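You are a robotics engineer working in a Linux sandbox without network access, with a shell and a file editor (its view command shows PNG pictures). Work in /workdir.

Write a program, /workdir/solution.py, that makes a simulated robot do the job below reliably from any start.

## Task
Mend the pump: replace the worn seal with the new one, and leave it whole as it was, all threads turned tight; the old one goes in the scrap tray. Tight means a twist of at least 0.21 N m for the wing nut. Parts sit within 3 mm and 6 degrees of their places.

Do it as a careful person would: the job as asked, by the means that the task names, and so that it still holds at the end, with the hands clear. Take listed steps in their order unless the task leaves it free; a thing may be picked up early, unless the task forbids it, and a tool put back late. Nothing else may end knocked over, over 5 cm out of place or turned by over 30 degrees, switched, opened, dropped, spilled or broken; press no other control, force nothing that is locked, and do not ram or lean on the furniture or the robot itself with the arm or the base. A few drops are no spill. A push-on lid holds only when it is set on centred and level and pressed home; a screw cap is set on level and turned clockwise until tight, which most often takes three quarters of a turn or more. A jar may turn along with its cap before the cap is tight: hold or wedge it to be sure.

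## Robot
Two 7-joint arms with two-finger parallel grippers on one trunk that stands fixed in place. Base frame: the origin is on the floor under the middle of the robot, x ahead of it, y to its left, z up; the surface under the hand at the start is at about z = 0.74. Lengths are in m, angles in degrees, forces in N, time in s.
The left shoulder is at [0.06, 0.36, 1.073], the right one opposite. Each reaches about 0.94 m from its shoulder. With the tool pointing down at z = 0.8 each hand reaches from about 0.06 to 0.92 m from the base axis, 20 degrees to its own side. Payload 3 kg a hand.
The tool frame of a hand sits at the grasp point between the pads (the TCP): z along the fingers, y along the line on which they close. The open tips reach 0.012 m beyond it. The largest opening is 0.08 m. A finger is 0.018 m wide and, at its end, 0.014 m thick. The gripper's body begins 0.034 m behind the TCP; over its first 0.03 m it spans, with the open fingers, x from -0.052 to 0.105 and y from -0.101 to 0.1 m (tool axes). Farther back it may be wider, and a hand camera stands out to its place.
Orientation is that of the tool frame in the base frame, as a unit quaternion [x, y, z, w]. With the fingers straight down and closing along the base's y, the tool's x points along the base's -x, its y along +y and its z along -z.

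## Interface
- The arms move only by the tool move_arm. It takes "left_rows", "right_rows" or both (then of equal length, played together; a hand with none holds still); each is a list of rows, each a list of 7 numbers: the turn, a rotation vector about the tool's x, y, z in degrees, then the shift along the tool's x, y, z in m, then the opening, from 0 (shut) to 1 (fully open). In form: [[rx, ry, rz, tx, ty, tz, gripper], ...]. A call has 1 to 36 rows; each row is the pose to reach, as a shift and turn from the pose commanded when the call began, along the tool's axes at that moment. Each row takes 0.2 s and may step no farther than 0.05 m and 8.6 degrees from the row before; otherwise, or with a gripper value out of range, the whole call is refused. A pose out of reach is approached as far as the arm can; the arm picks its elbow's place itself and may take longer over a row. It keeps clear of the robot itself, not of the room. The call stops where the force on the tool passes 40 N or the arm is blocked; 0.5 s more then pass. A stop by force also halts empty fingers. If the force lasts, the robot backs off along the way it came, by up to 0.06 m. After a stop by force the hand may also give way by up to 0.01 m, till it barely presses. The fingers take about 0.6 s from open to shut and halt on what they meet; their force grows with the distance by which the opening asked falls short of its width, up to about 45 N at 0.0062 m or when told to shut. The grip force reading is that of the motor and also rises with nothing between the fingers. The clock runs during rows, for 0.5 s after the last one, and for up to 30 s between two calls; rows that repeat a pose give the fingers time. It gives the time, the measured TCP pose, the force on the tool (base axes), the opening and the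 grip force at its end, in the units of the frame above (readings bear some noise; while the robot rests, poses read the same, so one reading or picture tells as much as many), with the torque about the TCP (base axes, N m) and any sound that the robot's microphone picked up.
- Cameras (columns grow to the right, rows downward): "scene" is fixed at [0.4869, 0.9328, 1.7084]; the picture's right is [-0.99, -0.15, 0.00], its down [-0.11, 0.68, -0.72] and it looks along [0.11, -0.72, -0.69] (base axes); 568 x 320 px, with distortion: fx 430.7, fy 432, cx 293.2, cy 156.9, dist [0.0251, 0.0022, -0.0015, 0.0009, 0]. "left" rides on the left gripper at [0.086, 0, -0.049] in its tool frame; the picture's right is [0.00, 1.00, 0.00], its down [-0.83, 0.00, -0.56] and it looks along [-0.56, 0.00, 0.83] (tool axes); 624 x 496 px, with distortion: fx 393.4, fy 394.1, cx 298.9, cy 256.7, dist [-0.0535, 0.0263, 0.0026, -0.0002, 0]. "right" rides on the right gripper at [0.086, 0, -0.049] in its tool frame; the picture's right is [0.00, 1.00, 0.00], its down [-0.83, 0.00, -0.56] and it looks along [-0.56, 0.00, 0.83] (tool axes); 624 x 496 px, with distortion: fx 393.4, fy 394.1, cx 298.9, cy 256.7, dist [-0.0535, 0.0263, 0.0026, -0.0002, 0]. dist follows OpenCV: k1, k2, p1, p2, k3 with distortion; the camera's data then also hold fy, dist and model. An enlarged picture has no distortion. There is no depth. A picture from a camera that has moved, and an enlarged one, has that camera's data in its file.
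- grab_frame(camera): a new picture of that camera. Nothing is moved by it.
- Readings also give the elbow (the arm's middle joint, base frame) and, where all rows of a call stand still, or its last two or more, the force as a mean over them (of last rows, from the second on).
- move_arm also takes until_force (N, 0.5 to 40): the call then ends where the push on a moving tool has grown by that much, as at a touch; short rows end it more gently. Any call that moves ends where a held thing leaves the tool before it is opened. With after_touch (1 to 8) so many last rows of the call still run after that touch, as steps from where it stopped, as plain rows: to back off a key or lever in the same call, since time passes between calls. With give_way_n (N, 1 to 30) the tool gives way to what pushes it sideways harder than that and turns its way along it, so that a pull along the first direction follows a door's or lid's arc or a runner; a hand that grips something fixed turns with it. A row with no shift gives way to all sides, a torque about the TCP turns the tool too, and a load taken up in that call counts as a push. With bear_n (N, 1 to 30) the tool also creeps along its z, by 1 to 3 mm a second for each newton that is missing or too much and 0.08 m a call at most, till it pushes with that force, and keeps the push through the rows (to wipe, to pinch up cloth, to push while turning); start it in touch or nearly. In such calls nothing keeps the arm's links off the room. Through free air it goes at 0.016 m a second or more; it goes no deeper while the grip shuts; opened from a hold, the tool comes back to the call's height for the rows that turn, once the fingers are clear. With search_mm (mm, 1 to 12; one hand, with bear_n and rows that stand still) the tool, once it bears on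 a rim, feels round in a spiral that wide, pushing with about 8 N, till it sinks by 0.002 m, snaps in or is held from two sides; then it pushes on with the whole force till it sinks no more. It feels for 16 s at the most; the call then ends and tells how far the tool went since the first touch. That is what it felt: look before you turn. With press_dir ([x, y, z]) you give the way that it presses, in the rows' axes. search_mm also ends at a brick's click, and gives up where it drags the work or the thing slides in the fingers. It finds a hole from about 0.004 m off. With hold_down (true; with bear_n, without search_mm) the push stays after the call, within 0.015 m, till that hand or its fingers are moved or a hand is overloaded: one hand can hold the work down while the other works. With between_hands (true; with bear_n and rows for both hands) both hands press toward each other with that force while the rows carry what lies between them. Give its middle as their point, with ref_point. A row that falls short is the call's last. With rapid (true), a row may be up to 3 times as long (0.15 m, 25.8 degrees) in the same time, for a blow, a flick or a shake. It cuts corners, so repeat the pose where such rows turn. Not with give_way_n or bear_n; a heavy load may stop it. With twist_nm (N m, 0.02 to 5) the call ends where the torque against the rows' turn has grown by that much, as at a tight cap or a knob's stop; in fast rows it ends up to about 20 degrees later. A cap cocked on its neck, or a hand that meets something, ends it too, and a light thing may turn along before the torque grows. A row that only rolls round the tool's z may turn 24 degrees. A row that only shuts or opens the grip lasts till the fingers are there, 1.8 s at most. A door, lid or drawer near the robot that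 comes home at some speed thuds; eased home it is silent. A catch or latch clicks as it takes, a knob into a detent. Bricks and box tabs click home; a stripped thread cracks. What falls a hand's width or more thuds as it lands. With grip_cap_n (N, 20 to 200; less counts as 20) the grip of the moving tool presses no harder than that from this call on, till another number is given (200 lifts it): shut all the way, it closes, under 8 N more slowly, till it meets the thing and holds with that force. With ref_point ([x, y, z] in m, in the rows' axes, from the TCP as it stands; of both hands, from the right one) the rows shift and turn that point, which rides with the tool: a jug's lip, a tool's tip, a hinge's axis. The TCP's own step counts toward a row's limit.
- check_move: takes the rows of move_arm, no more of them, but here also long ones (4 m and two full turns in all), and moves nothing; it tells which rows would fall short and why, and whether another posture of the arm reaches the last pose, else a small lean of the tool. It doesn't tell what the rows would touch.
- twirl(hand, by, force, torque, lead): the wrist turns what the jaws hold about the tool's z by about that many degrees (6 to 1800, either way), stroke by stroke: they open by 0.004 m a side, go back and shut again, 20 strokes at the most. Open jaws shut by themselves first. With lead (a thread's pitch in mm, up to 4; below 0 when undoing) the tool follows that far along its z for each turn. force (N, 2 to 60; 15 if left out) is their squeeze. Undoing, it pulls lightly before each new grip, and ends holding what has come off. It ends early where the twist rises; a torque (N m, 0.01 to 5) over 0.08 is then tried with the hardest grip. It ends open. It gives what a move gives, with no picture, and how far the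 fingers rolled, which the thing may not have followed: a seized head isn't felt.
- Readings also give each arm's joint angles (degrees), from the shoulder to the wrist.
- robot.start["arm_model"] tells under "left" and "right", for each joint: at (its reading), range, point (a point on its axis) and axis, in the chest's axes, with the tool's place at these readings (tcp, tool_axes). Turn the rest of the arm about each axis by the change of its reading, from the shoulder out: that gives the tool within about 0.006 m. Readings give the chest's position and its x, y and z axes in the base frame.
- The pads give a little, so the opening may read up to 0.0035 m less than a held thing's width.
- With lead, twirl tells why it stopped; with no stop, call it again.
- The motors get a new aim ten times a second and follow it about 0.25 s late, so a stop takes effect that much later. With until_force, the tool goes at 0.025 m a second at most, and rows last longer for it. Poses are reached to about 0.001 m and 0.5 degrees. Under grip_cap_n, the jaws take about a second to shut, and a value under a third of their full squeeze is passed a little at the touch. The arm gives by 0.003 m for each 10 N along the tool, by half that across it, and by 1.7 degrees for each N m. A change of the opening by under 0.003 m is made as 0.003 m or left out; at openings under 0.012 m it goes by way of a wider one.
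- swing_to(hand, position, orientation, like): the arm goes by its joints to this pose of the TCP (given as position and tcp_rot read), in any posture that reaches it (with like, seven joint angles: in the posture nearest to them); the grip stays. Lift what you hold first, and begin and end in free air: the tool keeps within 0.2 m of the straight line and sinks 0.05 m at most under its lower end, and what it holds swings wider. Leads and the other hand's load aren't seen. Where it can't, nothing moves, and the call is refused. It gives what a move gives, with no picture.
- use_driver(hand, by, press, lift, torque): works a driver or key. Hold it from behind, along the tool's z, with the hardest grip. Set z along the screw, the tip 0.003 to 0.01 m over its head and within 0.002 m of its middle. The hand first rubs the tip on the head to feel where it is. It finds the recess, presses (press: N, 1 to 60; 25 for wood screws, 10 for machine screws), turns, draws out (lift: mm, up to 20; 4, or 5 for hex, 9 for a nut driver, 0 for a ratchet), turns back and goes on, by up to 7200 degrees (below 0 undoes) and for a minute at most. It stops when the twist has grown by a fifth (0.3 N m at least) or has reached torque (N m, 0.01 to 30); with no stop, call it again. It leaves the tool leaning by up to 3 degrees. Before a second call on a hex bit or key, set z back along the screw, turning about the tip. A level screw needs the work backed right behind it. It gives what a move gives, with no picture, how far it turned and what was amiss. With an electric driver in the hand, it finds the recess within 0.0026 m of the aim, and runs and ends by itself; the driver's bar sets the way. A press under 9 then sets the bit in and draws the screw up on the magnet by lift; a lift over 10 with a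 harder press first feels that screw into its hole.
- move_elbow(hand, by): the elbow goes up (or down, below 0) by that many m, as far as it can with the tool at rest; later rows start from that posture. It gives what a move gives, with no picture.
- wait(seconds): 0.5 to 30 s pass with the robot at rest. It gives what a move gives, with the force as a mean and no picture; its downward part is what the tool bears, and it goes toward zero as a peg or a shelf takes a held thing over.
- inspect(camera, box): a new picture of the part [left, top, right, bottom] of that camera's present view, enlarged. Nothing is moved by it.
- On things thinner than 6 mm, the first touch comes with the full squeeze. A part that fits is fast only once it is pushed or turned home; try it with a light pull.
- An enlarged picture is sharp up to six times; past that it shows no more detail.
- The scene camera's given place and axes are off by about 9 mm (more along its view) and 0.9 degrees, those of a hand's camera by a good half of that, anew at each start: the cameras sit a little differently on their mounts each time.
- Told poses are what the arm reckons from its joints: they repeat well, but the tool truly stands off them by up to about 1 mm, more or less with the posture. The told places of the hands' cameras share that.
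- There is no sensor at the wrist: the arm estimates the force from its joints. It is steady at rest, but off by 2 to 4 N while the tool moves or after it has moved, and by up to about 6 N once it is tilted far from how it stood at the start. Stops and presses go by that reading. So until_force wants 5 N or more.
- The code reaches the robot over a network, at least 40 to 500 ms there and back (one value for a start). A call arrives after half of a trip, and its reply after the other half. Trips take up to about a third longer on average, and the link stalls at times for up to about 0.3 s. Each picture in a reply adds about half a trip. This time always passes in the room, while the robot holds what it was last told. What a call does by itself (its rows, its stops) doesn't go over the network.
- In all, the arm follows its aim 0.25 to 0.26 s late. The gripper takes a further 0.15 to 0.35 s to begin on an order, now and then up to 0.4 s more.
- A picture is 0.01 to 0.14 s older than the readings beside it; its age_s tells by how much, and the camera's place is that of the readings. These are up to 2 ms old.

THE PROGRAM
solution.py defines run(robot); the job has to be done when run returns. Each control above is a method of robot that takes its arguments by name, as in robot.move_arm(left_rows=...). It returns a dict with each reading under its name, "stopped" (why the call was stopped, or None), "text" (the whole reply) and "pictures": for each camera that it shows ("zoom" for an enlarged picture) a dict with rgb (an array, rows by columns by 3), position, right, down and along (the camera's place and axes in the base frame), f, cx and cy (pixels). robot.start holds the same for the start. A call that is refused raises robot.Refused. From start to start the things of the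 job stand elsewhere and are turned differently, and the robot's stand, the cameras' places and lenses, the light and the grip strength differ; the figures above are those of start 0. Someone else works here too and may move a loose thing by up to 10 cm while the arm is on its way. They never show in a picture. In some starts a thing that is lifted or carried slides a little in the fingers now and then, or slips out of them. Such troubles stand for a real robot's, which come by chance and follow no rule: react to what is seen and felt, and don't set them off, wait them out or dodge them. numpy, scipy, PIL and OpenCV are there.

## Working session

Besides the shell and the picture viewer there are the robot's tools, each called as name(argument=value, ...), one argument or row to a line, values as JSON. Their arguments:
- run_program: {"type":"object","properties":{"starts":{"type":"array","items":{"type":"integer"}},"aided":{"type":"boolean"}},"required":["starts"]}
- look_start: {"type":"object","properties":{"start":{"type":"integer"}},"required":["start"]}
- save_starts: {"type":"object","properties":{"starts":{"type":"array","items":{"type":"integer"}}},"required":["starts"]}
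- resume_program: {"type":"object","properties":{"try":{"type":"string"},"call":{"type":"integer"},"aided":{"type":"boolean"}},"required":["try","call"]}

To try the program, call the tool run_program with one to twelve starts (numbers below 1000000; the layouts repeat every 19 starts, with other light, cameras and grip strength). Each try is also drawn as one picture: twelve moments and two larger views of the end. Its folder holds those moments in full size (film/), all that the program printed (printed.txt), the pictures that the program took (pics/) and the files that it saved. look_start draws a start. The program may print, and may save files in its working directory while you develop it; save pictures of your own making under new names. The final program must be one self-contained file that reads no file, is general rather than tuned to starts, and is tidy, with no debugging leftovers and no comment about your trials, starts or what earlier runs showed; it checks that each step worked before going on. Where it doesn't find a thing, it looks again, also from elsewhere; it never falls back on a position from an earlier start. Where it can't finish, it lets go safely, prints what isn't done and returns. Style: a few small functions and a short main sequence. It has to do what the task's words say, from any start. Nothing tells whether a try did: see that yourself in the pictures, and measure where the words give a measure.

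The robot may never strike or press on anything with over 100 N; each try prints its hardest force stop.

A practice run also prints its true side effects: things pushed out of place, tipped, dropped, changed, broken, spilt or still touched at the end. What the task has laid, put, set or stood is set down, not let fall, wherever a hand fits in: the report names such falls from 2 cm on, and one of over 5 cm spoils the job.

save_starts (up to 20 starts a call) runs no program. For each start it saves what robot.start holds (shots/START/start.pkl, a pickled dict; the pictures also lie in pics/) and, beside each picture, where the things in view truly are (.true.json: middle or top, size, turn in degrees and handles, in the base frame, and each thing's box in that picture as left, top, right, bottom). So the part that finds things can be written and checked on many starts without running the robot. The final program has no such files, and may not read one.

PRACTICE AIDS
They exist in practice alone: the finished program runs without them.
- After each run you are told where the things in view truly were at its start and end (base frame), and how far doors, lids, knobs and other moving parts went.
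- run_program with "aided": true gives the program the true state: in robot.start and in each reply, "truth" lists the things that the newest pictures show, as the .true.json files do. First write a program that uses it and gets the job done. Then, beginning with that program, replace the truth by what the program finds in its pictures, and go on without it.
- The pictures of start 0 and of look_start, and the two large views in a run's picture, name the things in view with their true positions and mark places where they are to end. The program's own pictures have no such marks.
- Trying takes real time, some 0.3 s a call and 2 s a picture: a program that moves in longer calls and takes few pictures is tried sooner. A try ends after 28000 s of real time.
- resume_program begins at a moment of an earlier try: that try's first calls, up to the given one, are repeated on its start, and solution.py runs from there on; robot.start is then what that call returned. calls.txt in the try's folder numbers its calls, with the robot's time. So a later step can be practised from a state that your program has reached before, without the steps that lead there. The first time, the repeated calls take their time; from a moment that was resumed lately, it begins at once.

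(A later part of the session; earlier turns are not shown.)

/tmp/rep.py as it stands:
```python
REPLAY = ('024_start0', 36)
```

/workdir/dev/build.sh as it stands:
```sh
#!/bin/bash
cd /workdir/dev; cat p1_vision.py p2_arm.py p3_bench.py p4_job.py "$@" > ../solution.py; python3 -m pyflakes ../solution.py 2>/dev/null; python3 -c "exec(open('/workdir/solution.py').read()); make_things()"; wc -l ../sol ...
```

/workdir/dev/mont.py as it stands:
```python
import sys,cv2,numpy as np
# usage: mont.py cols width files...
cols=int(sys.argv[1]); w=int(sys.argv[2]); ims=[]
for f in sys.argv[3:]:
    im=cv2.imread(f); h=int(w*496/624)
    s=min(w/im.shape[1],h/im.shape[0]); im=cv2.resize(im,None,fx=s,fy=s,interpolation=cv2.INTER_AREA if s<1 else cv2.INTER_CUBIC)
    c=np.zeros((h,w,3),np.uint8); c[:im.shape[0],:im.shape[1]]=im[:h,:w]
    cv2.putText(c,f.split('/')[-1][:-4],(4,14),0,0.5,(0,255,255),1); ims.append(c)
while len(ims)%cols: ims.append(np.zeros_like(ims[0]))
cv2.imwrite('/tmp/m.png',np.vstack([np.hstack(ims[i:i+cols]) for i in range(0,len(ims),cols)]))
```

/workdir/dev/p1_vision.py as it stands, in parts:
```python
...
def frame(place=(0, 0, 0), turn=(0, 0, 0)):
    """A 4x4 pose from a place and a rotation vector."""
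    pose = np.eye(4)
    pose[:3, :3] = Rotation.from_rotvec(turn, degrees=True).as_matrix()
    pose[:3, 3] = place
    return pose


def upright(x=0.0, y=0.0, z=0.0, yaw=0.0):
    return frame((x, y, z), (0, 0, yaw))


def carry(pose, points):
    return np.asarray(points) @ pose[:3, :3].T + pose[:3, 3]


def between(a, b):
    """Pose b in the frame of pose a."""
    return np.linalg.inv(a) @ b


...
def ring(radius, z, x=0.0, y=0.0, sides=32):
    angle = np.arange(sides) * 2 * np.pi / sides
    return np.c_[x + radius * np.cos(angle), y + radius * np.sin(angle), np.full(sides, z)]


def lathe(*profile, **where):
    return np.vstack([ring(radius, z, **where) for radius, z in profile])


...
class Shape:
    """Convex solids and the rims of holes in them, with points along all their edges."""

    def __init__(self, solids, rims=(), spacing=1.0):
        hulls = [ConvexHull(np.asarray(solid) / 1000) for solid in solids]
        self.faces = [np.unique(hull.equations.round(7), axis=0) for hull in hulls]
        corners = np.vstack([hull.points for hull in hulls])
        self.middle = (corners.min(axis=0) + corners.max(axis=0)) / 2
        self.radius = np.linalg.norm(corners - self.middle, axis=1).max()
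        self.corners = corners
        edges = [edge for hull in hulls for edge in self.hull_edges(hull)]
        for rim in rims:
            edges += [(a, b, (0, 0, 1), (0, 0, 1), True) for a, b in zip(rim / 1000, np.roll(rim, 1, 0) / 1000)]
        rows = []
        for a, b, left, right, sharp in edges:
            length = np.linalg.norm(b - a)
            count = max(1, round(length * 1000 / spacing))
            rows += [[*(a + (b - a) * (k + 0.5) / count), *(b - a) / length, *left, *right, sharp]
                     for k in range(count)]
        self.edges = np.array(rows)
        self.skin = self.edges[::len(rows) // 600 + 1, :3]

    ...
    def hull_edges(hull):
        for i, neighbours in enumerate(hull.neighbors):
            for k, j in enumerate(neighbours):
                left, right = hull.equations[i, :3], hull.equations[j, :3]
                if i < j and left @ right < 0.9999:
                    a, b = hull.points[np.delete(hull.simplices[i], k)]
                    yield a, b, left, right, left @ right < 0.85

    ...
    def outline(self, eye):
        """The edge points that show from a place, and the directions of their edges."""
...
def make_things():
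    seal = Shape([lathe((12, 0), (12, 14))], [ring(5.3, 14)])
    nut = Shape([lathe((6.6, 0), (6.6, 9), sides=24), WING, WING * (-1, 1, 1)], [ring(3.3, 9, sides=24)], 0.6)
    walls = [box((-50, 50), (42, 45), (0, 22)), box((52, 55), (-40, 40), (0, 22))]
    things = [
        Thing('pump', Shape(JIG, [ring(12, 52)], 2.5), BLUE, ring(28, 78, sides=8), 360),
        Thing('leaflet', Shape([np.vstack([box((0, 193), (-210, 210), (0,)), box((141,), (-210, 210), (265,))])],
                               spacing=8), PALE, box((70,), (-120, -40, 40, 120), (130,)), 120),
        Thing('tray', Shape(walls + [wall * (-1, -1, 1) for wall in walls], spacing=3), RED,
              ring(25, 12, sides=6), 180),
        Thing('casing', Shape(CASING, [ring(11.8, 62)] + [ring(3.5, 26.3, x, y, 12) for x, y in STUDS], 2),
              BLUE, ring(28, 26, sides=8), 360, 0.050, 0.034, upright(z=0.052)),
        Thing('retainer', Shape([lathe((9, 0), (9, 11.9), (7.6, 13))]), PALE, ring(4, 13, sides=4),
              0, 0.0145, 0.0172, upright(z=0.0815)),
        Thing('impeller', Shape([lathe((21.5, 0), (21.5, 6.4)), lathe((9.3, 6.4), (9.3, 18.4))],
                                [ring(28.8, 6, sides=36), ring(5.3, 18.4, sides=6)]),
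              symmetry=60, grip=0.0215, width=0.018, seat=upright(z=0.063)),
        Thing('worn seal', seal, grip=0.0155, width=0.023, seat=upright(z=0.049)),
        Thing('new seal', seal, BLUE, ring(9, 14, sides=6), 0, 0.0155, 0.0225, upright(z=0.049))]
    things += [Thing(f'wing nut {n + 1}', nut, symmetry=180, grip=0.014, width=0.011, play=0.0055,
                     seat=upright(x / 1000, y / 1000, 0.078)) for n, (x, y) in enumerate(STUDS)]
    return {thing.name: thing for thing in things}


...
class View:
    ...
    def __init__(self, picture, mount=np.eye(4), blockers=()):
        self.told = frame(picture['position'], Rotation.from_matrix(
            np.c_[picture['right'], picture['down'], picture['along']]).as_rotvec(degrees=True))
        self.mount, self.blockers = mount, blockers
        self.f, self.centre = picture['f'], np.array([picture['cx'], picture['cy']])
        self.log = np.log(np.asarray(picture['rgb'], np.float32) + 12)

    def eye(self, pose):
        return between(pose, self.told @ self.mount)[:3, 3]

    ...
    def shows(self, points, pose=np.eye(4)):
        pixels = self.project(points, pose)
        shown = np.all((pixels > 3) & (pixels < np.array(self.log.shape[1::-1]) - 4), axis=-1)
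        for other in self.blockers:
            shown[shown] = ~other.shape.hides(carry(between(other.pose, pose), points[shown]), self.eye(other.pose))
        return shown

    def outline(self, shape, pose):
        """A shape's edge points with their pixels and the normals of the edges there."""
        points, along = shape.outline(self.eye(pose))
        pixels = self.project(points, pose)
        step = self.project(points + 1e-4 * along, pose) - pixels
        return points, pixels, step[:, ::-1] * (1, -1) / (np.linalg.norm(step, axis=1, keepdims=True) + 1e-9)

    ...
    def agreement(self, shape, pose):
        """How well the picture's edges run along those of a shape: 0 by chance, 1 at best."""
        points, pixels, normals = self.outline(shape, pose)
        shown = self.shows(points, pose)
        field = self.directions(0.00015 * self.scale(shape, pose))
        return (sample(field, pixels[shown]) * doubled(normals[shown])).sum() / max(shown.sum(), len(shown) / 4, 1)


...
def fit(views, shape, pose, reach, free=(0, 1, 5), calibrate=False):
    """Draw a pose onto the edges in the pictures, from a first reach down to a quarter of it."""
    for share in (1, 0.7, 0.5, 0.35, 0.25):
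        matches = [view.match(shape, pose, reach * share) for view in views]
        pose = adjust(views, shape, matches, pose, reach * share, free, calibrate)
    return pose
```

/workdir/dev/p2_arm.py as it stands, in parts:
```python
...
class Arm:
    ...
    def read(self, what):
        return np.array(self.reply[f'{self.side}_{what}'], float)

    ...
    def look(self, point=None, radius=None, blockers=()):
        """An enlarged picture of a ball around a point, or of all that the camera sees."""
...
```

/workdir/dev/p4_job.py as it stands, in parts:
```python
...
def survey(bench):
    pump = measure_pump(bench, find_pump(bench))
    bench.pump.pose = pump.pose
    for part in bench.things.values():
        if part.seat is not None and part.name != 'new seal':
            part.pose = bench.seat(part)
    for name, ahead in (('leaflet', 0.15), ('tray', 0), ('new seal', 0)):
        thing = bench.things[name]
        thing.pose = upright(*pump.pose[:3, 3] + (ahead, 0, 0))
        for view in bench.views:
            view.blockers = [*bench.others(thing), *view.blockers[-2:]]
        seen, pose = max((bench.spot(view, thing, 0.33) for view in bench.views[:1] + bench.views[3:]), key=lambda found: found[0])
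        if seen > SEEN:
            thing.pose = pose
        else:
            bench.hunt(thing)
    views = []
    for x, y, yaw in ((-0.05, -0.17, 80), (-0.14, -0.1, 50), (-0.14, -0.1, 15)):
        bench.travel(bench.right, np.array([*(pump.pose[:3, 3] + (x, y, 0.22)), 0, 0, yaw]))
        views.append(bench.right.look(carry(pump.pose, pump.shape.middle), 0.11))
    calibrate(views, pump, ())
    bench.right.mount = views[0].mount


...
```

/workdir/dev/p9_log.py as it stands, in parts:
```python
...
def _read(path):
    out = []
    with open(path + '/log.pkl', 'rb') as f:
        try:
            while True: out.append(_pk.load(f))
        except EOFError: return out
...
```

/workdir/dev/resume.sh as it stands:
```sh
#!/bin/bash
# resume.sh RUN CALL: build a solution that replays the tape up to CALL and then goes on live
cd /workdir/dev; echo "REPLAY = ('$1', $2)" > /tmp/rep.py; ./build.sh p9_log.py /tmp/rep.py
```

```bash
cd /workdir; cut -c1-200 runs/028_start0/printed.txt | grep -v "unscrew<mend<run n23" | sed -n 30,125p; cd dev; python3 replay.py 028_start0 120 150 > /dev/null; ls /tmp/rp; python3 mont.py 3 620 /tmp/rp/*.png
```

```text
  32 80s r move<travel<survey n8 [0.5354 0.0602 0.9597] [ 0.  -0.2 15.1] F [0.9, 1.7, 2.6] Tz 0.19 gap 0.08  
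    calib [0.6753 0.1598 0.7398] yaw -0.03 mount [ 0.4912 -4.5406 -5.1696] [ 0.09   -0.1617  0.058 ] [0.62 0.63 0.61]
  34 87s r move<travel<travel n19 [ 0.3596 -0.4196  1.08  ] [0.2 0.2 0.1] F [2.0, -1.0, 2.1] Tz -0.07 gap 0.08  
  35 91s l move<travel<see_on_pump n17 [0.6532 0.2059 0.8817] [  0.2  -0.2 -20.1] F [-0.5, -0.6, -0.2] Tz 0.0 gap 0.0218  
    36 spot wing nut 1 span 0.004 agree 0.45 [0.6537 0.2063 0.8178] yaw 90.0 moved [-0.   0.2  0. ]
  37 96s l move<travel<take n13 [0.6531 0.2059 0.8813] [  0.2  -0.4 -90. ] F [-0.4, 0.1, -0.7] Tz 0.06 gap 0.016  
    38 spot wing nut 1 span 0.008 agree 0.69 [0.6536 0.2061 0.8178] yaw 89.9 moved [-0.1 -0.2  0. ]
  39 98s l move<settle<take n2 [0.6534 0.2057 0.8539] [  0.2  -0.4 -89.8] F [-0.9, -0.8, 0.2] Tz 0.05 gap 0.016  
  40 swing err [-0.2 -0.5  0. ] 
  41 102s l move<lower<take n9 [0.6535 0.2064 0.8321] [  0.2   0.1 -89.8] F [-0.4, -0.7, -0.1] Tz 0.13 gap 0.016  
  42 104s l grip<take<unscrew n2 [0.6536 0.2065 0.8322] [  0.2   0.1 -89.8] F [0.4, -1.0, -0.1] Tz 0.13 gap 0.0109  
    43 spot wing nut 1 span 0.004 agree 0.48 [0.6534 0.2062 0.8178] yaw 89.8 moved [-0.1  0.1  0. ]
  44 107s l unscrew<mend<run n8 [0.6535 0.206  0.8326] [-0.2  0.  80.1] F [-1.1, 0.2, 0.4] Tz 0.12 gap 0.0109  
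  56 186s l comes_along<unscrew<mend n24 [0.6537 0.206  0.8432] [ 0.1  0.1 80. ] F [-0.7, 0.3, -2.0] Tz 0.15 gap 0.0109  
  57 188s l move<unscrew<mend n2 [0.6536 0.2062 0.8574] [ 0.1  0.1 79.9] F [-0.6, -1.9, -1.2] Tz 0.08 gap 0.0109  
  58 192s l move<travel<approach n18 [0.4954 0.2603 0.8037] [  0.3   0.2 -14.7] F [-0.4, -0.9, 0.7] Tz 0.09 gap 0.0109  
  59 193s l move<set_down<park n2 [0.4952 0.2603 0.7663] [  0.3   0.2 -14.6] F [-0.6, -0.8, 0.4] Tz 0.05 gap 0.0109  
  60 196s l move<lower<set_down n8 [0.4948 0.2602 0.7538] [  0.3   0.2 -14.7] F [-0.2, -1.4, 1.4] Tz 0.17 gap 0.0109  
  61 197s l grip<let_go<set_down n2 [0.4948 0.2603 0.754 ] [ -0.1   0.2 -14.7] F [-0.4, -0.5, 1.1] Tz 0.14 gap 0.016  
  62 199s l move<let_go<set_down n3 [0.4946 0.2601 0.8035] [ -0.1   0.2 -14.7] F [-1.4, 0.2, -1.0] Tz 0.09 gap 0.016  
  63 202s l move<travel<see_on_pump n10 [0.6531 0.1139 0.8816] [ -0.1   0.2 -19.9] F [-1.0, -0.6, -0.4] Tz 0.14 gap 0.016  
    64 spot wing nut 2 span 0.004 agree 0.39 [0.6533 0.1139 0.8178] yaw -90.7 moved [-0.3  0.2  0. ]
  65 207s l move<travel<see_on_pump n16 [0.6534 0.1142 0.8823] [  -0.2   -0.1 -110.1] F [-0.1, -0.2, -0.9] Tz 0.11 gap 0.016  
    66 spot wing nut 2 span 0.004 agree 0.54 [0.6537 0.1135 0.8178] yaw 90.7 moved [ 0.  -0.1  0. ]
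  67 210s l move<travel<take n6 [0.6535 0.1131 0.882 ] [  0.3  -0.2 -89.4] F [-1.2, 1.2, -1.2] Tz 0.12 gap 0.016  
    68 spot wing nut 2 span 0.008 agree 0.63 [0.6532 0.1133 0.8178] yaw 89.7 moved [-0.5 -0.2  0. ]
  69 212s l move<settle<take n2 [0.6528 0.1135 0.8532] [  0.    0.2 -90.2] F [-0.7, -0.5, 0.7] Tz 0.23 gap 0.016  
  70 swing err [-0.4 -0.  -0.2] 
  71 216s l move<lower<take n9 [0.6531 0.1138 0.8319] [  0.    0.  -90.2] F [0.0, 0.0, 0.7] Tz 0.19 gap 0.016  
  72 217s l grip<take<unscrew n2 [0.6535 0.1138 0.8319] [  0.    0.  -90.2] F [1.7, -0.2, 0.8] Tz 0.2 gap 0.0109  
    73 spot wing nut 2 span 0.004 agree 0.60 [0.6536 0.1136 0.8178] yaw 90.3 moved [0.3 0.3 0. ]
  74 220s l unscrew<mend<run n7 [0.6535 0.1139 0.8323] [-0.1 -0.1 65. ] F [-1.9, -0.1, 1.3] Tz 0.16 gap 0.0109  
  86 300s l comes_along<unscrew<mend n24 [0.6535 0.1134 0.8424] [-0.  -0.2 65. ] F [-1.7, 0.5, -2.0] Tz 0.04 gap 0.0109  
  87 302s l move<unscrew<mend n2 [0.6536 0.1143 0.8577] [-0.  -0.2 64.9] F [-1.1, 0.3, -1.6] Tz 0.07 gap 0.0109  
  88 306s l move<travel<approach n16 [0.5549 0.3395 0.8037] [  0.1  -0.  -15.1] F [0.1, -0.3, 0.5] Tz 0.09 gap 0.0109  
  89 307s l move<set_down<park n2 [0.5545 0.3397 0.7655] [  0.1  -0.  -14.9] F [0.2, -1.4, -0.5] Tz 0.06 gap 0.0109  
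  90 309s l move<lower<set_down n8 [0.5557 0.3393 0.7554] [  0.1  -0.  -15.1] F [0.1, -0.7, -0.6] Tz 0.15 gap 0.0109  stopped in row 8 (left hand): the force on the tool changed by as much as was aske
  91 311s l grip<let_go<set_down n2 [0.5557 0.3393 0.7554] [  0.1  -0.  -14.9] F [0.2, -0.7, -0.4] Tz 0.15 gap 0.0168  
  92 312s l move<let_go<set_down n3 [0.5556 0.3393 0.8049] [  0.1  -0.  -15.1] F [-0.7, 0.4, -1.2] Tz 0.03 gap 0.0168  
  93 316s l move<travel<see_on_pump n11 [0.7263 0.1599 0.8818] [  0.2  -0.  -19.9] F [-2.1, 0.3, -0.3] Tz 0.04 gap 0.0168  
    94 spot wing nut 3 span 0.004 agree 0.45 [0.7259 0.1599 0.8178] yaw -90.4 moved [-0.4  0.1  0. ]
  95 320s l move<travel<take n14 [0.7257 0.1607 0.8819] [ -0.   -0.2 -90.4] F [-0.6, 0.5, 0.3] Tz 0.08 gap 0.0168  
    96 spot wing nut 3 span 0.008 agree 0.63 [0.7262 0.1598 0.8178] yaw -89.6 moved [ 0.3 -0.2  0. ]
  97 323s l move<settle<take n2 [0.7259 0.1605 0.8541] [  0.   -0.2 -89.5] F [-0.4, -0.7, -0.5] Tz 0.2 gap 0.0168  
  98 swing err [-0.3 -0.2 -0.3] 
  99 326s l move<lower<take n9 [0.7259 0.1599 0.8325] [ -0.1  -0.1 -89.5] F [-0.4, -0.7, 1.4] Tz 0.18 gap 0.0168  
  100 328s l grip<take<unscrew n2 [0.7261 0.16   0.8324] [ -0.1  -0.1 -89.5] F [1.2, -0.2, 0.6] Tz 0.15 gap 0.0109  
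    101 spot wing nut 3 span 0.004 agree 0.53 [0.7261 0.1598 0.8178] yaw -89.7 moved [-0.1  0.   0. ]
  102 331s l unscrew<mend<run n4 [0.726  0.16   0.8327] [-0.2 -0.1  0.1] F [0.6, -0.5, 0.3] Tz 0.18 gap 0.0109  
  114 411s l comes_along<unscrew<mend n24 [0.7264 0.1601 0.8424] [-0.1  0.   0. ] F [-1.0, -0.9, -1.1] Tz 0.1 gap 0.0109  
  115 413s l move<unscrew<mend n2 [0.7265 0.1601 0.8572] [-0.1  0.  -0.1] F [0.5, -0.1, -1.7] Tz 0.08 gap 0.0109  
  116 416s l move<travel<approach n11 [0.4947 0.2001 0.8038] [ -0.   -0.2 -14.4] F [-1.0, -0.6, 0.2] Tz 0.11 gap 0.0109  
  117 417s l move<set_down<park n2 [0.4946 0.1997 0.7662] [ -0.   -0.1 -14.4] F [-0.9, -0.2, 0.7] Tz 0.21 gap 0.0109  
  118 420s l move<lower<set_down n8 [0.4949 0.2002 0.7539] [ -0.   -0.1 -14.4] F [-0.1, 0.0, 0.7] Tz 0.21 gap 0.0109  
  119 421s l grip<let_go<set_down n2 [0.4949 0.2001 0.7539] [ -0.   -0.1 -14.4] F [-0.2, 0.0, 0.8] Tz 0.23 gap 0.016  
  120 423s l move<let_go<set_down n3 [0.4948 0.2004 0.8036] [ -0.   -0.2 -14.4] F [-1.1, 0.2, -0.1] Tz 0.08 gap 0.016  
  121 426s l move<travel<take n10 [0.6755 0.1599 0.8918] [ -0.1   0.2 -20. ] F [0.1, -1.1, -0.9] Tz 0.15 gap 0.0452  
    122 spot casing span 0.008 agree 0.59 [0.6754 0.1602 0.7918] yaw 0.2 moved [0.1 0.3 0. ]
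  123 428s l move<settle<take n2 [0.6755 0.1608 0.864 ] [ -0.1   0.1 -20. ] F [0.4, 0.7, 0.2] Tz 0.1 gap 0.0452  
  124 swing err [0.2 0.4 0.4] 
  125 432s l move<lower<take n9 [0.6758 0.1604 0.8418] [ -0.1   0.1 -20. ] F [0.6, -0.5, 1.0] Tz 0.04 gap 0.0452  
  126 434s l grip<take<lift_off n2 [0.6756 0.1599 0.842 ] [ -0.1   0.2 -19.5] F [0.7, -2.8, -0.5] Tz 0.28 gap 0.0324  
    127 spot casing span 0.004 agree 0.55 [0.6751 0.16   0.7918] yaw -0.8 moved [-0.3 -0.1  0. ]
  128 440s l move<lift_off<mend n14 [0.676  0.1606 0.8929] [ -0.1   0.1 -19.9] F [-0.6, -0.3, -8.3] Tz -0.03 gap 0.0324  
  129 443s l move<travel<approach n11 [0.4158 0.0595 0.8401] [ -0.1   0.4 -19.3] F [-2.1, -0.2, -6.4] Tz 0.08 gap 0.0324  
  130 444s l move<set_down<park n2 [0.4155 0.06   0.8021] [ -0.2   0.3 -19.3] F [0.4, 0.4, -7.3] Tz 0.13 gap 0.0324  
  131 447s l move<lower<set_down n8 [0.4158 0.0603 0.7906] [ -0.1   0.1 -19.3] F [-1.9, -0.1, -1.3] Tz 0.1 gap 0.0324  
  132 449s l grip<let_go<set_down n2 [0.4156 0.0604 0.7906] [ -0.1   0.1 -19.3] F [-1.1, 0.2, 1.0] Tz 0.07 gap 0.0452  
  133 450s l move<let_go<set_down n3 [0.4157 0.0605 0.8394] [ -0.1   0.1 -19.3] F [-1.2, -0.4, 0.1] Tz 0.06 gap 0.0452  
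  134 453s l move<travel<take n11 [0.6748 0.1599 0.8856] [  0.1  -0.  -20. ] F [-1.8, 0.0, 0.0] Tz 0.08 gap 0.0285  
    135 spot retainer span 0.008 agree 0.79 [0.6758 0.16   0.8213] yaw -0.0 moved [0.5 0.2 0. ]
  136 455s l move<settle<take n2 [0.676  0.1596 0.8578] [  0.2  -0.2 -19.9] F [-1.2, 0.3, 1.0] Tz 0.06 gap 0.0285  
  137 swing err [ 0.1 -0.7 -0.2] 
  138 459s l move<lower<take n9 [0.6763 0.1597 0.8355] [  0.2  -0.2 -20. ] F [-1.2, 0.6, 1.0] Tz 0.2 gap 0.0285  
  139 460s l grip<take<lift_off n2 [0.6763 0.1596 0.8356] [  0.1  -0.1 -20. ] F [-1.1, 0.4, 0.9] Tz 0.16 gap 0.0164  
    140 spot retainer span 0.004 agree 0.60 [0.6763 0.1596 0.8213] yaw -0.0 moved [ 0.6 -0.4  0. ]
  141 463s l move<lift_off<mend n7 [0.6756 0.1601 0.8569] [  0.2  -0.2 -20. ] F [-1.9, 0.2, -1.4] Tz 0.05 gap 0.0164 pop 
  142 466s l move<travel<approach n11 [0.4757 0.3202 0.8042] [  0.2  -0.2 -20. ] F [-0.9, 0.5, 0.0] Tz 0.15 gap 0.0164  
  143 468s l move<set_down<park n2 [0.4755 0.3199 0.7656] [  0.2  -0.2 -20. ] F [-0.3, 1.3, 0.1] Tz 0.21 gap 0.0164  
  144 470s l move<lower<set_down n8 [0.4751 0.32   0.7547] [  0.2  -0.2 -20. ] F [-2.3, 1.2, 0.9] Tz 0.18 gap 0.0164  stopped in row 8 (left hand): the force on the tool changed by as much as was aske
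  145 472s l grip<let_go<set_down n2 [0.4752 0.32   0.7547] [  0.2  -0.2 -20. ] F [-2.5, 1.0, 0.8] Tz 0.17 gap 0.0285  
  146 473s l move<let_go<set_down n3 [0.4752 0.32   0.8046] [  0.2  -0.2 -19.9] F [-0.2, -0.1, -0.2] Tz -0.01 gap 0.0285  
  147 476s l move<travel<take n11 [0.6754 0.16   0.8738] [ -0.1   0.1 -19.9] F [-0.6, 0.6, -1.6] Tz 0.1 gap 0.0285  
    148 spot impeller span 0.008 agree 0.29 [0.6746 0.1603 0.8028] yaw -7.1 moved [-0.7  0.4  0. ]
Not finished: the impeller is not where it was
  149 482s l move<travel<run n19 [0.3603 0.4205 1.0796] [ 0.2 -0.1 -0.1] F [-0.4, -0.9, -1.6] Tz 0.09 gap 0.0285  
  150 484s r move<travel<run n4 [ 0.3598 -0.419   1.0803] [0.1 0.2 0.1] F [1.1, -0.1, 1.6] Tz -0.04 gap 0.08  
122.png
127.png
135.png
140.png
148.png
log.pkl
```

View /tmp/m.png

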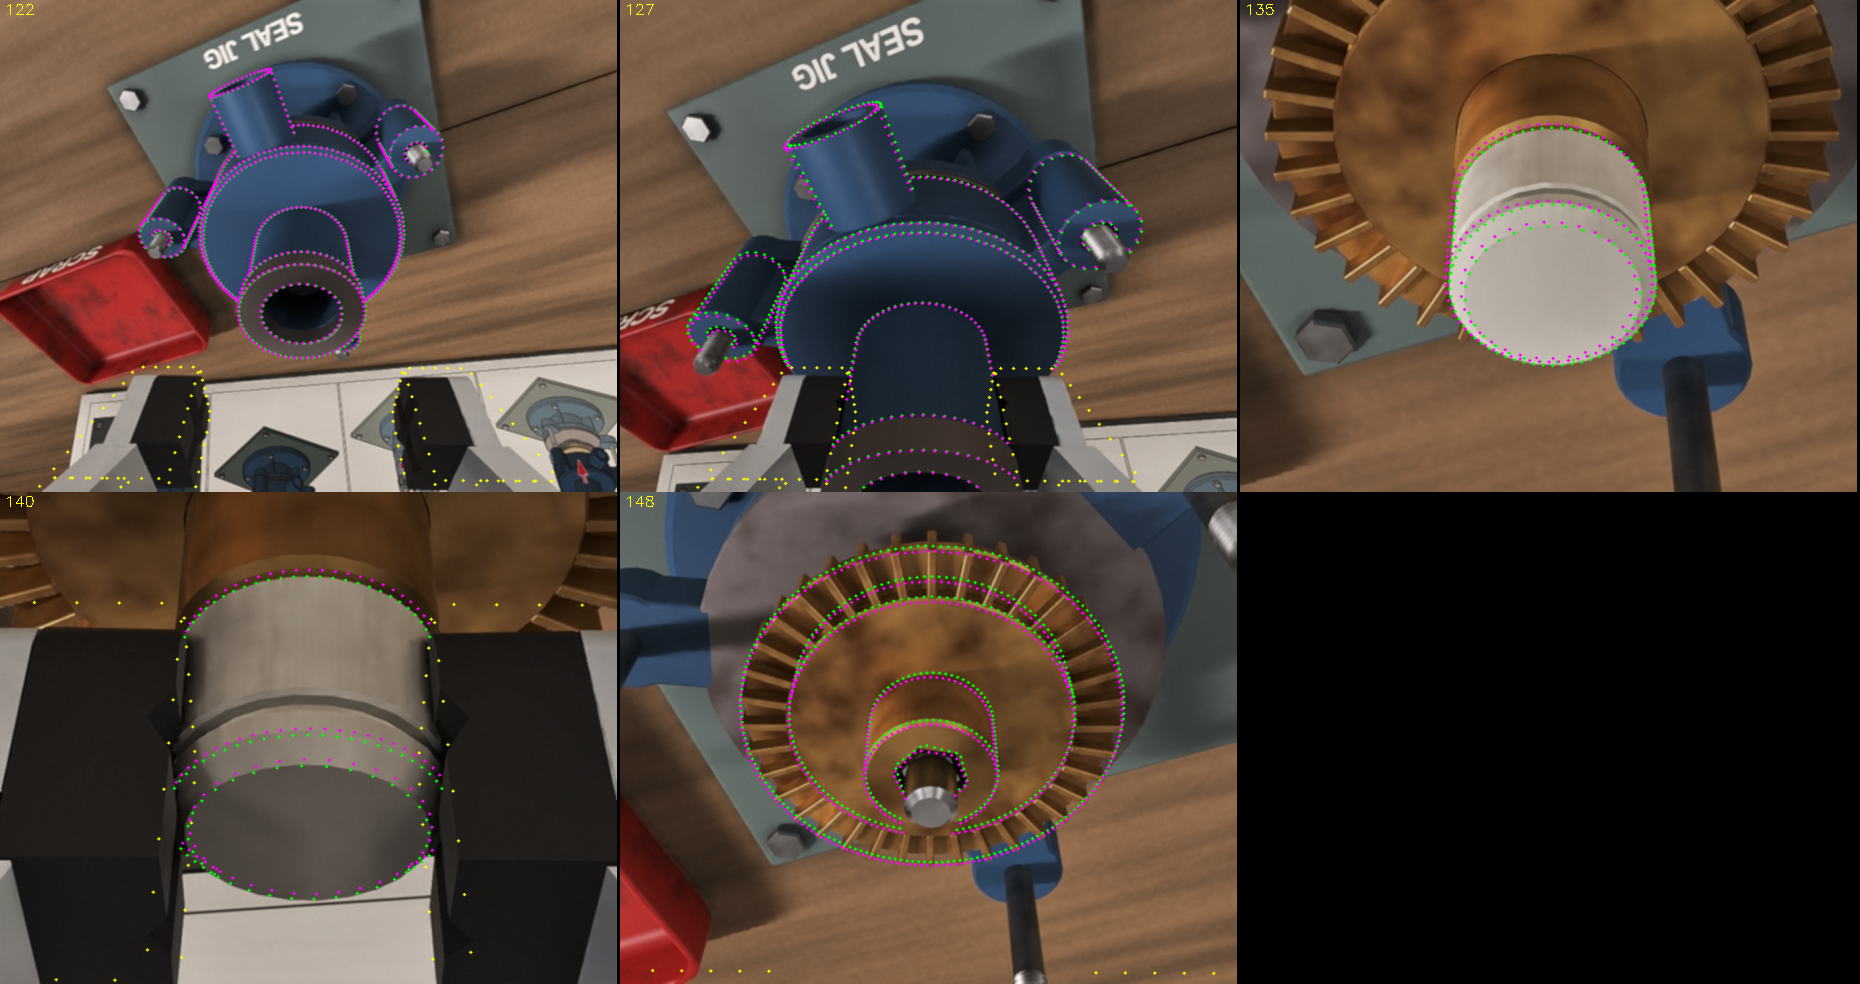

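```bash
cd /workdir/dev; cat > spots.py <<'EOF'
"""spots(run) -> list of (call, name, view, prior pose, found pose), and the bench; replays a tape offline"""
import sys, os, io, contextlib
src = ''.join(open('/workdir/dev/' + f).read() for f in ('p1_vision.py', 'p2_arm.py', 'p3_bench.py', 'p4_job.py', 'p9_log.py'))
exec(compile(src, 'solution', 'exec'))
def overlay(v, items, name, z=1.5):
    im = cv2.resize((np.exp(v.log)-12).round().clip(0,255).astype(np.uint8)[:, :, ::-1].copy(), None, fx=z, fy=z, interpolation=cv2.INTER_CUBIC)
    for (shape, pose), col in zip(items, [(0, 255, 0), (255, 0, 255), (0, 255, 255), (0, 255, 255)]):
        pts, px, _ = v.outline(shape, pose)
        for p in px[v.shows(pts,pose)]: cv2.circle(im, (int(((p[0] + .5) * z - .5) * 16), int(((p[1] + .5) * z - .5) * 16)), 24, col, -1, cv2.LINE_AA, 4)
    cv2.imwrite('/tmp/rp/' + name + '.png', im)
def views(run):
    """call -> View for each inspect of a tape, with the mounts that the run printed"""
    import re
    L = _read('/workdir/runs/' + run); txt = open('/workdir/runs/' + run + '/printed.txt').read()
    cal = [np.array(' '.join(m).split(), float) for m in re.findall(r'mount \[(.*?)\] \[(.*?)\]', txt)]
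    mounts = {'left': frame(cal[1][:3] / 1000, cal[1][3:]), 'right': frame(cal[2][:3] / 1000, cal[2][3:])}
    class R: pass
    dec = lambda r: {**r, 'pictures': {c: {**p, 'rgb': cv2.imdecode(p['rgb'], 1)} for c, p in r.get('pictures', {}).items()}}
    robot = R(); robot.start = dec(L[0][2]); arms = {s: Arm(robot, s) for s in mounts}; out = {}
    for i, (n, k, r) in enumerate(L):
        if n == 'inspect':
            a = arms[k['camera']]; a.mount = mounts[a.side]; robot.inspect = lambda **k: dec(r)
            out[i] = a.look(); out[i].tool = a.pose(); out[i].truth = r.get('truth')
        elif 'left_position' in r:
            for a in arms.values():
                if a.side + '_rows' in k or k.get('hand') == a.side: a.reply = r
    return out
os.makedirs('/tmp/rp', exist_ok=True)
EOF
cat > t4.py <<'EOF'
exec(open('/workdir/dev/spots.py').read())
V = views('028_start0'); T = make_things()
P = upright(.6753, .1598, .7398)
for name, ids in (('retainer', (135, 140)), ('impeller', (148,)), ('casing', (122, 127))):
    t = T[name]; vs = [V[i] for i in ids]
    p = fit(vs, t.shape, P @ t.seat, 0.001, (2,)); print(name, between(P, p)[:3, 3] * 1000)
    if len(vs) > 1: p = fit(vs, t.shape, P @ t.seat, 0.001, (0,1,2)); print(name, between(P, p)[:3, 3] * 1000)
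    for i in ids: overlay(V[i], [(t.shape, p)], 'a%d' % i)
EOF
rm /tmp/rp/*; python3 t4.py; python3 mont.py 3 640 /tmp/rp/a135.png /tmp/rp/a140.png /tmp/rp/a148.png
```

```text
retainer [ 0.      0.     82.1067]
retainer [-0.2913  0.4594 82.329 ]
impeller [ 0.      0.     62.4075]
casing [ 0.     0.    52.038]
casing [-0.0709  0.2576 52.1623]
```

View /tmp/m.png

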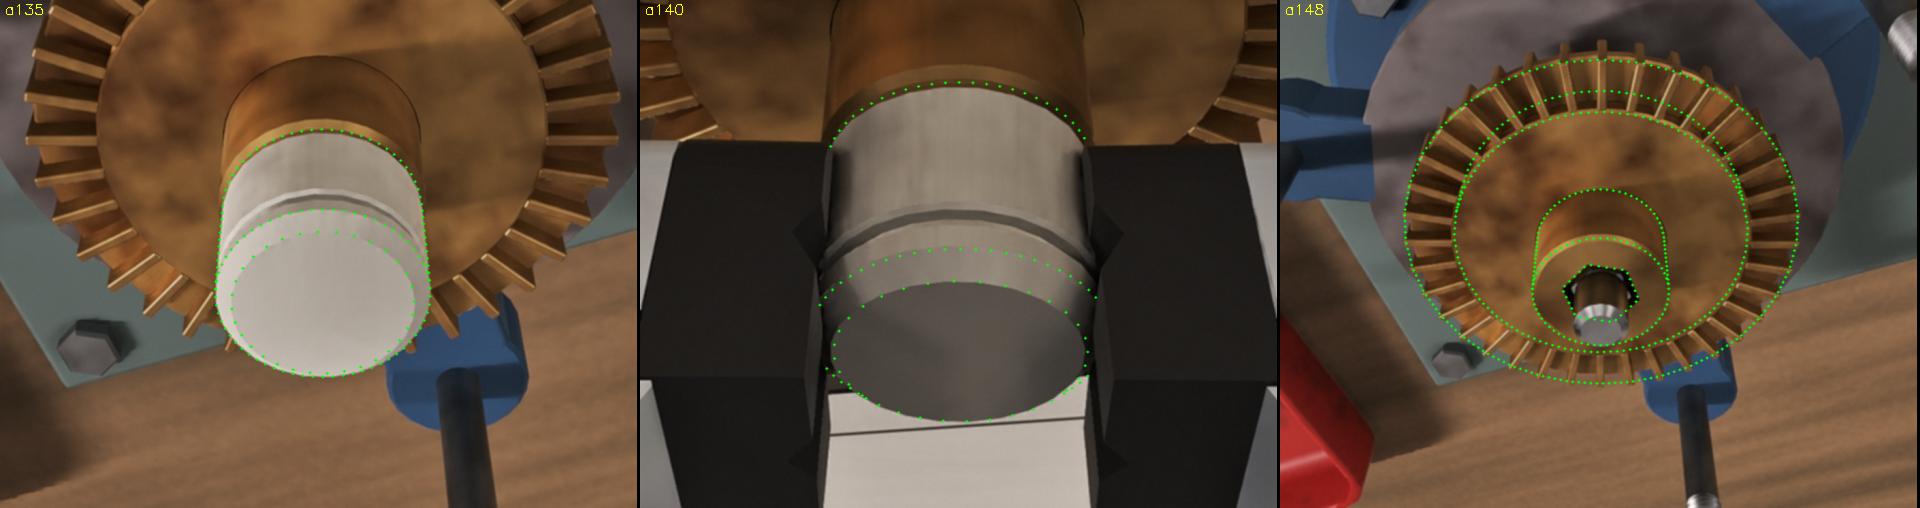

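```bash
cd /workdir/dev; python3 - <<'EOF'
s=open('p1_vision.py').read()
s=s.replace('''    """Convex solids and the rims of holes in them, with points along all their edges."""

    def __init__(self, solids, rims=(), spacing=1.0):
        hulls = [ConvexHull(np.asarray(solid) / 1000) for solid in solids]
''','''    """Convex solids and the rims of holes in them, with points along their edges. Ragged solids have none."""

    def __init__(self, solids, rims=(), spacing=1.0, ragged=()):
        hulls = [ConvexHull(np.asarray(solid) / 1000) for solid in (*solids, *ragged)]
''').replace("for hull in hulls for edge in self.hull_edges(hull)]","for hull in hulls[:len(solids)] for edge in self.hull_edges(hull)]")
s=s.replace("self.skin = self.edges[::len(rows) // 600 + 1, :3]","self.skin = np.vstack([self.edges[::len(rows) // 600 + 1, :3], *(solid / 1000 for solid in ragged)])")
s=s.replace("upright(z=0.0815)","upright(z=0.082)")
open('p1_vision.py','w').write(s)
EOF
cat > t4.py <<'EOF'
exec(open('/workdir/dev/spots.py').read())
V = views('028_start0'); T = make_things()
P = upright(.6753, .1598, .7398)
from scipy.optimize import minimize
def shape(p):
    rd, hd, rh, hh, rt, ht, rx, a = p
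    return Shape([lathe((rd, 3), (rd, hd)), lathe((rh, hd), (rh, hh), (rt, ht))], [carry(upright(yaw=a*10), ring(rx, ht, sides=6))], ragged=[lathe((29, 0), (29, 5.3))])
class Bl: pass
def cost(p):
    return -V[148].agreement(shape(p), P @ upright(z=.063))
best = None
for a in (-1, 0, 1):
    r = minimize(cost, [21.5, 5.9, 9.3, 17.4, 8.4, 18.4, 5.3, a], method='Powell', options=dict(xtol=.02, ftol=1e-3, maxfev=500, direc=np.eye(8) * .2)); print(r.x, r.fun)
    if best is None or r.fun < best.fun: best = r
overlay(V[148], [(shape(best.x), P @ upright(z=.063))], 'a', 2.5)
EOF
python3 t4.py; python3 mont.py 1 1400 /tmp/rp/a.png
```

```text
[ 21.9163   5.937    9.5552  17.3576   8.8764 -28.7914   5.3     -1.    ] -0.5954057552560879
[21.9145  5.9241  9.5539 17.3816  8.9842 17.7012  5.3764 -0.0484] -0.604435138950682
[21.9145  5.9249  9.5677 17.3548  8.9236 17.0224  5.3     1.    ] -0.5955080616363744
```

View /tmp/m.png

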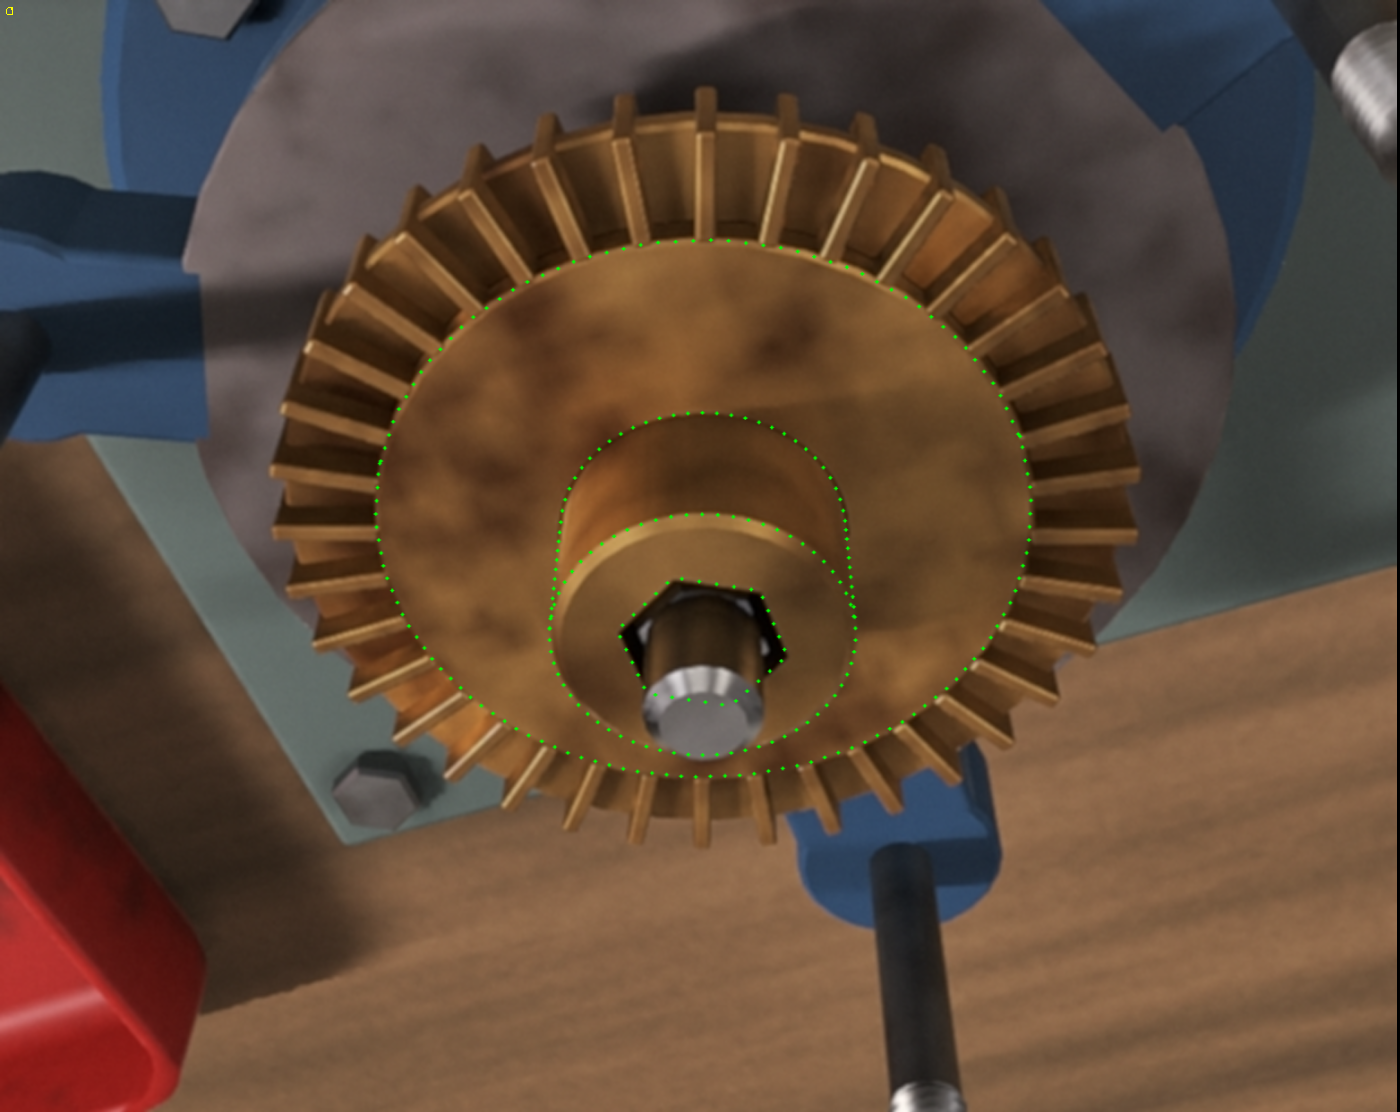

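```bash
cd /workdir/dev; python3 - <<'EOF'
s=open('p1_vision.py').read()
s=s.replace('''Shape([lathe((21.5, 0), (21.5, 6.4)), lathe((9.3, 6.4), (9.3, 18.4))],
                                [ring(28.8, 6, sides=36), ring(5.3, 18.4, sides=6)]),''','''Shape([lathe((22, 3), (22, 6)), lathe((9.5, 6), (9.5, 17.5))], [ring(5.35, 18, sides=6)],
                                ragged=[lathe((29, 0), (29, 5.3))]),''')
open('p1_vision.py','w').write(s)
EOF
./resume.sh 028_start0 147
```

```text
1008 ../solution.py
```

resume_program(
  try="runs/028_start0",
  call=147,
  aided=true,
)

```text
start 0: the program crashed; ended at 547 s after 17 calls; force stops 0; side effects: ps worn is still touched; ps impeller is still touched; picture: runs/029_start0/film.png
truly, at the start (base frame, m): new seal middle [0.571, -0.064, 0.747], turned 117.0 degrees; three eared casing middle [0.676, 0.16, 0.823], turned -90.0 degrees; impeller retainer middle [0.675, 0.16, 0.828], turned -90.0 degrees; wing nut middle [0.726, 0.16, 0.826], turned -90.0 degrees; wing nut middle [0.653, 0.206, 0.826], turned -90.0 degrees; wing nut middle [0.653, 0.114, 0.826], turned -90.0 degrees; scrap top [0.723, 0.007, 0.744], turned -88.0 degrees; scrap tray middle [0.723, 0.007, 0.751], turned -88.0 degrees; leaflet middle [0.931, 0.111, 0.873], turned -102.0 degrees
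truly, at the end (base frame, m): new seal middle [0.571, -0.064, 0.747], turned 117.0 degrees; vaned impeller middle [0.45, 0.0, 0.908], turned -162.0 degrees; three eared casing middle [0.416, 0.06, 0.771], turned -91.0 degrees; impeller retainer middle [0.474, 0.32, 0.747], turned -88.0 degrees; wing nut middle [0.495, 0.2, 0.748], turned -15.0 degrees; wing nut middle [0.494, 0.26, 0.748], turned -15.0 degrees; wing nut middle [0.555, 0.339, 0.748], turned -15.0 degrees; worn seal middle [0.447, -0.206, 0.916], turned 130.0 degrees; scrap top [0.723, 0.007, 0.744], turned -88.0 degrees; scrap tray middle [0.723, 0.007, 0.751], turned -88.0 degrees
 0.4501 -0.2     0.9201] [ 0.  0. 60.] F [0.6, 1.9, 0.5] Tz 0.06 gap 0.0218  
  164 547s l move<pull_off_seal<mend n14 [0.4503 0.0003 0.9202] [ -0.1  -0.2 -90.1] F [0.2, -0.1, -1.1] Tz 0.22 gap 0.0179  
Traceback (most recent call last):
ValueError: not enough values to unpack (expected 2, got 0)

During handling of the above exception, another exception occurred:

Traceback (most recent call last):
  File "solution.py", line 1007, in run
    _run(_Proxy(robot))
    ~~~~^^^^^^^^^^^^^^^
  File "solution.py", line 939, in run
    mend(bench)
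    ~~~~^^^^^^^
  File "solution.py", line 926, in mend
    bench.park(left)
    ~~~~~~~~~~^^^^^^
  File "solution.py", line 629, in park
    self.set_down(arm, self.approach(arm, self.free_places(thing)))
                       ~~~~~~~~~~~~~^^^^^^^^^^^^^^^^^^^^^^^^^^^^^^
  File "solution.py", line 610, in approach
    for place in places:
                 ^^^^^^
  File "solution.py", line 544, in free_places
    tints = [sample(view.log, view.project(around)) - self.wood for view in self.views if view.shows(around).all()]
                                                                                          ~~~~~~~~~~^^^^^^^^
  File "solution.py", line 219, in shows
    shown[shown] = ~other.shape.hides(carry(between(other.pose, pose), points[shown]), self.eye(other.pose))
                                            ~~~~~~~^^^^^^^^^^^^^^^^^^
  File "solution.py", line 50, in between
    return np.linalg.inv(a) @ b
           ~~~~~~~~~~~~~^^^
numpy.linalg.LinAlgError: 0-dimensional array given. Array must be at least two-dimensional
```

```bash
cd /workdir/dev; sed -i 's/self.mount, self.blockers = mount, blockers/self.mount, self.blockers = mount, [replace(thing) for thing in blockers]/' p1_vision.py; sed -i 's/view.blockers = \[\*bench.others(thing), /view.blockers = [*map(replace, bench.others(thing)), /' p4_job.py; cut -c1-200 ../runs/029_start0/printed.txt | sed -n '/^  147 /,/^Trace/p'; ./resume.sh 029_start0 164
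```

```text
  147 476s l move<travel<take n11 [0.6754 0.16   0.8738] [ -0.1   0.1 -19.9] F [-0.6, 0.6, -1.6] Tz 0.1 gap 0.0285  
    148 spot impeller span 0.008 agree 0.55 [0.6751 0.1598 0.8028] yaw 1.2 moved [-0.2 -0.   0. ]
  149 505s l move<settle<take n2 [0.6759 0.1599 0.8462] [ -0.2   0.2 -18.9] F [-0.6, 0.6, 0.2] Tz 0.16 gap 0.0285  
  150 swing err [ 0.8  0.1 -0.2] 
  151 509s l move<lower<take n9 [0.6753 0.1598 0.8239] [ -0.2   0.2 -18.9] F [0.2, -0.3, 0.7] Tz 0.08 gap 0.0285  
  152 510s l grip<take<lift_off n2 [0.6752 0.1597 0.8239] [ -0.2   0.2 -18.9] F [-0.3, -0.5, 0.6] Tz 0.08 gap 0.0179  
    153 spot impeller span 0.004 agree 0.52 [0.676  0.1594 0.8028] yaw 4.5 moved [ 0.9 -0.4  0. ]
  154 514s l move<lift_off<mend n11 [0.675  0.1599 0.8642] [ -0.2   0.2 -18.9] F [-0.5, -0.2, -1.2] Tz 0.01 gap 0.0179  
  155 518s l move<travel<pull_off_seal n15 [0.4505 0.0002 0.9201] [  0.2   0.3 -89.8] F [1.0, 0.2, -2.0] Tz 0.11 gap 0.0179  
  156 522s l move<pull_off_seal<mend n14 [0.4504 0.0004 0.9196] [-90.1   0.1 -90.1] F [-1.3, -0.3, -1.4] Tz 0.38 gap 0.0179  
  157 529s r move<travel<pull_off_seal n32 [ 0.4492 -0.1351  0.9208] [90.1  0.4 90.1] F [-0.6, 1.2, 0.8] Tz -0.43 gap 0.048  
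  158 531s r move<settle<pull_off_seal n4 [ 0.4493 -0.0523  0.9207] [90.1  0.4 90.1] F [0.1, -1.0, 1.8] Tz -0.43 gap 0.048  
  159 swing err [0.1 0.1 0.4] 
  160 534s r move<lower<pull_off_seal n7 [ 0.4502 -0.036   0.9207] [90.1  0.4 90.1] F [-3.8, -2.5, -0.7] Tz -0.69 gap 0.048  
  161 536s r grip<pull_off_seal<mend n2 [ 0.4502 -0.0361  0.9206] [90.1  0.3 90.1] F [-3.8, -2.5, -0.7] Tz -0.69 gap 0.0218  
  162 538s r move<pull_off_seal<mend n6 [ 0.4502 -0.0516  0.9202] [90.1  0.4 90.1] F [-1.4, -1.1, 0.9] Tz -0.48 gap 0.0218  
  163 543s r move<pull_off_seal<mend n22 [ 0.4501 -0.2     0.9201] [ 0.  0. 60.] F [0.6, 1.9, 0.5] Tz 0.06 gap 0.0218  
  164 547s l move<pull_off_seal<mend n14 [0.4503 0.0003 0.9202] [ -0.1  -0.2 -90.1] F [0.2, -0.1, -1.1] Tz 0.22 gap 0.0179  
Traceback (most recent call last):
1008 ../solution.py
```

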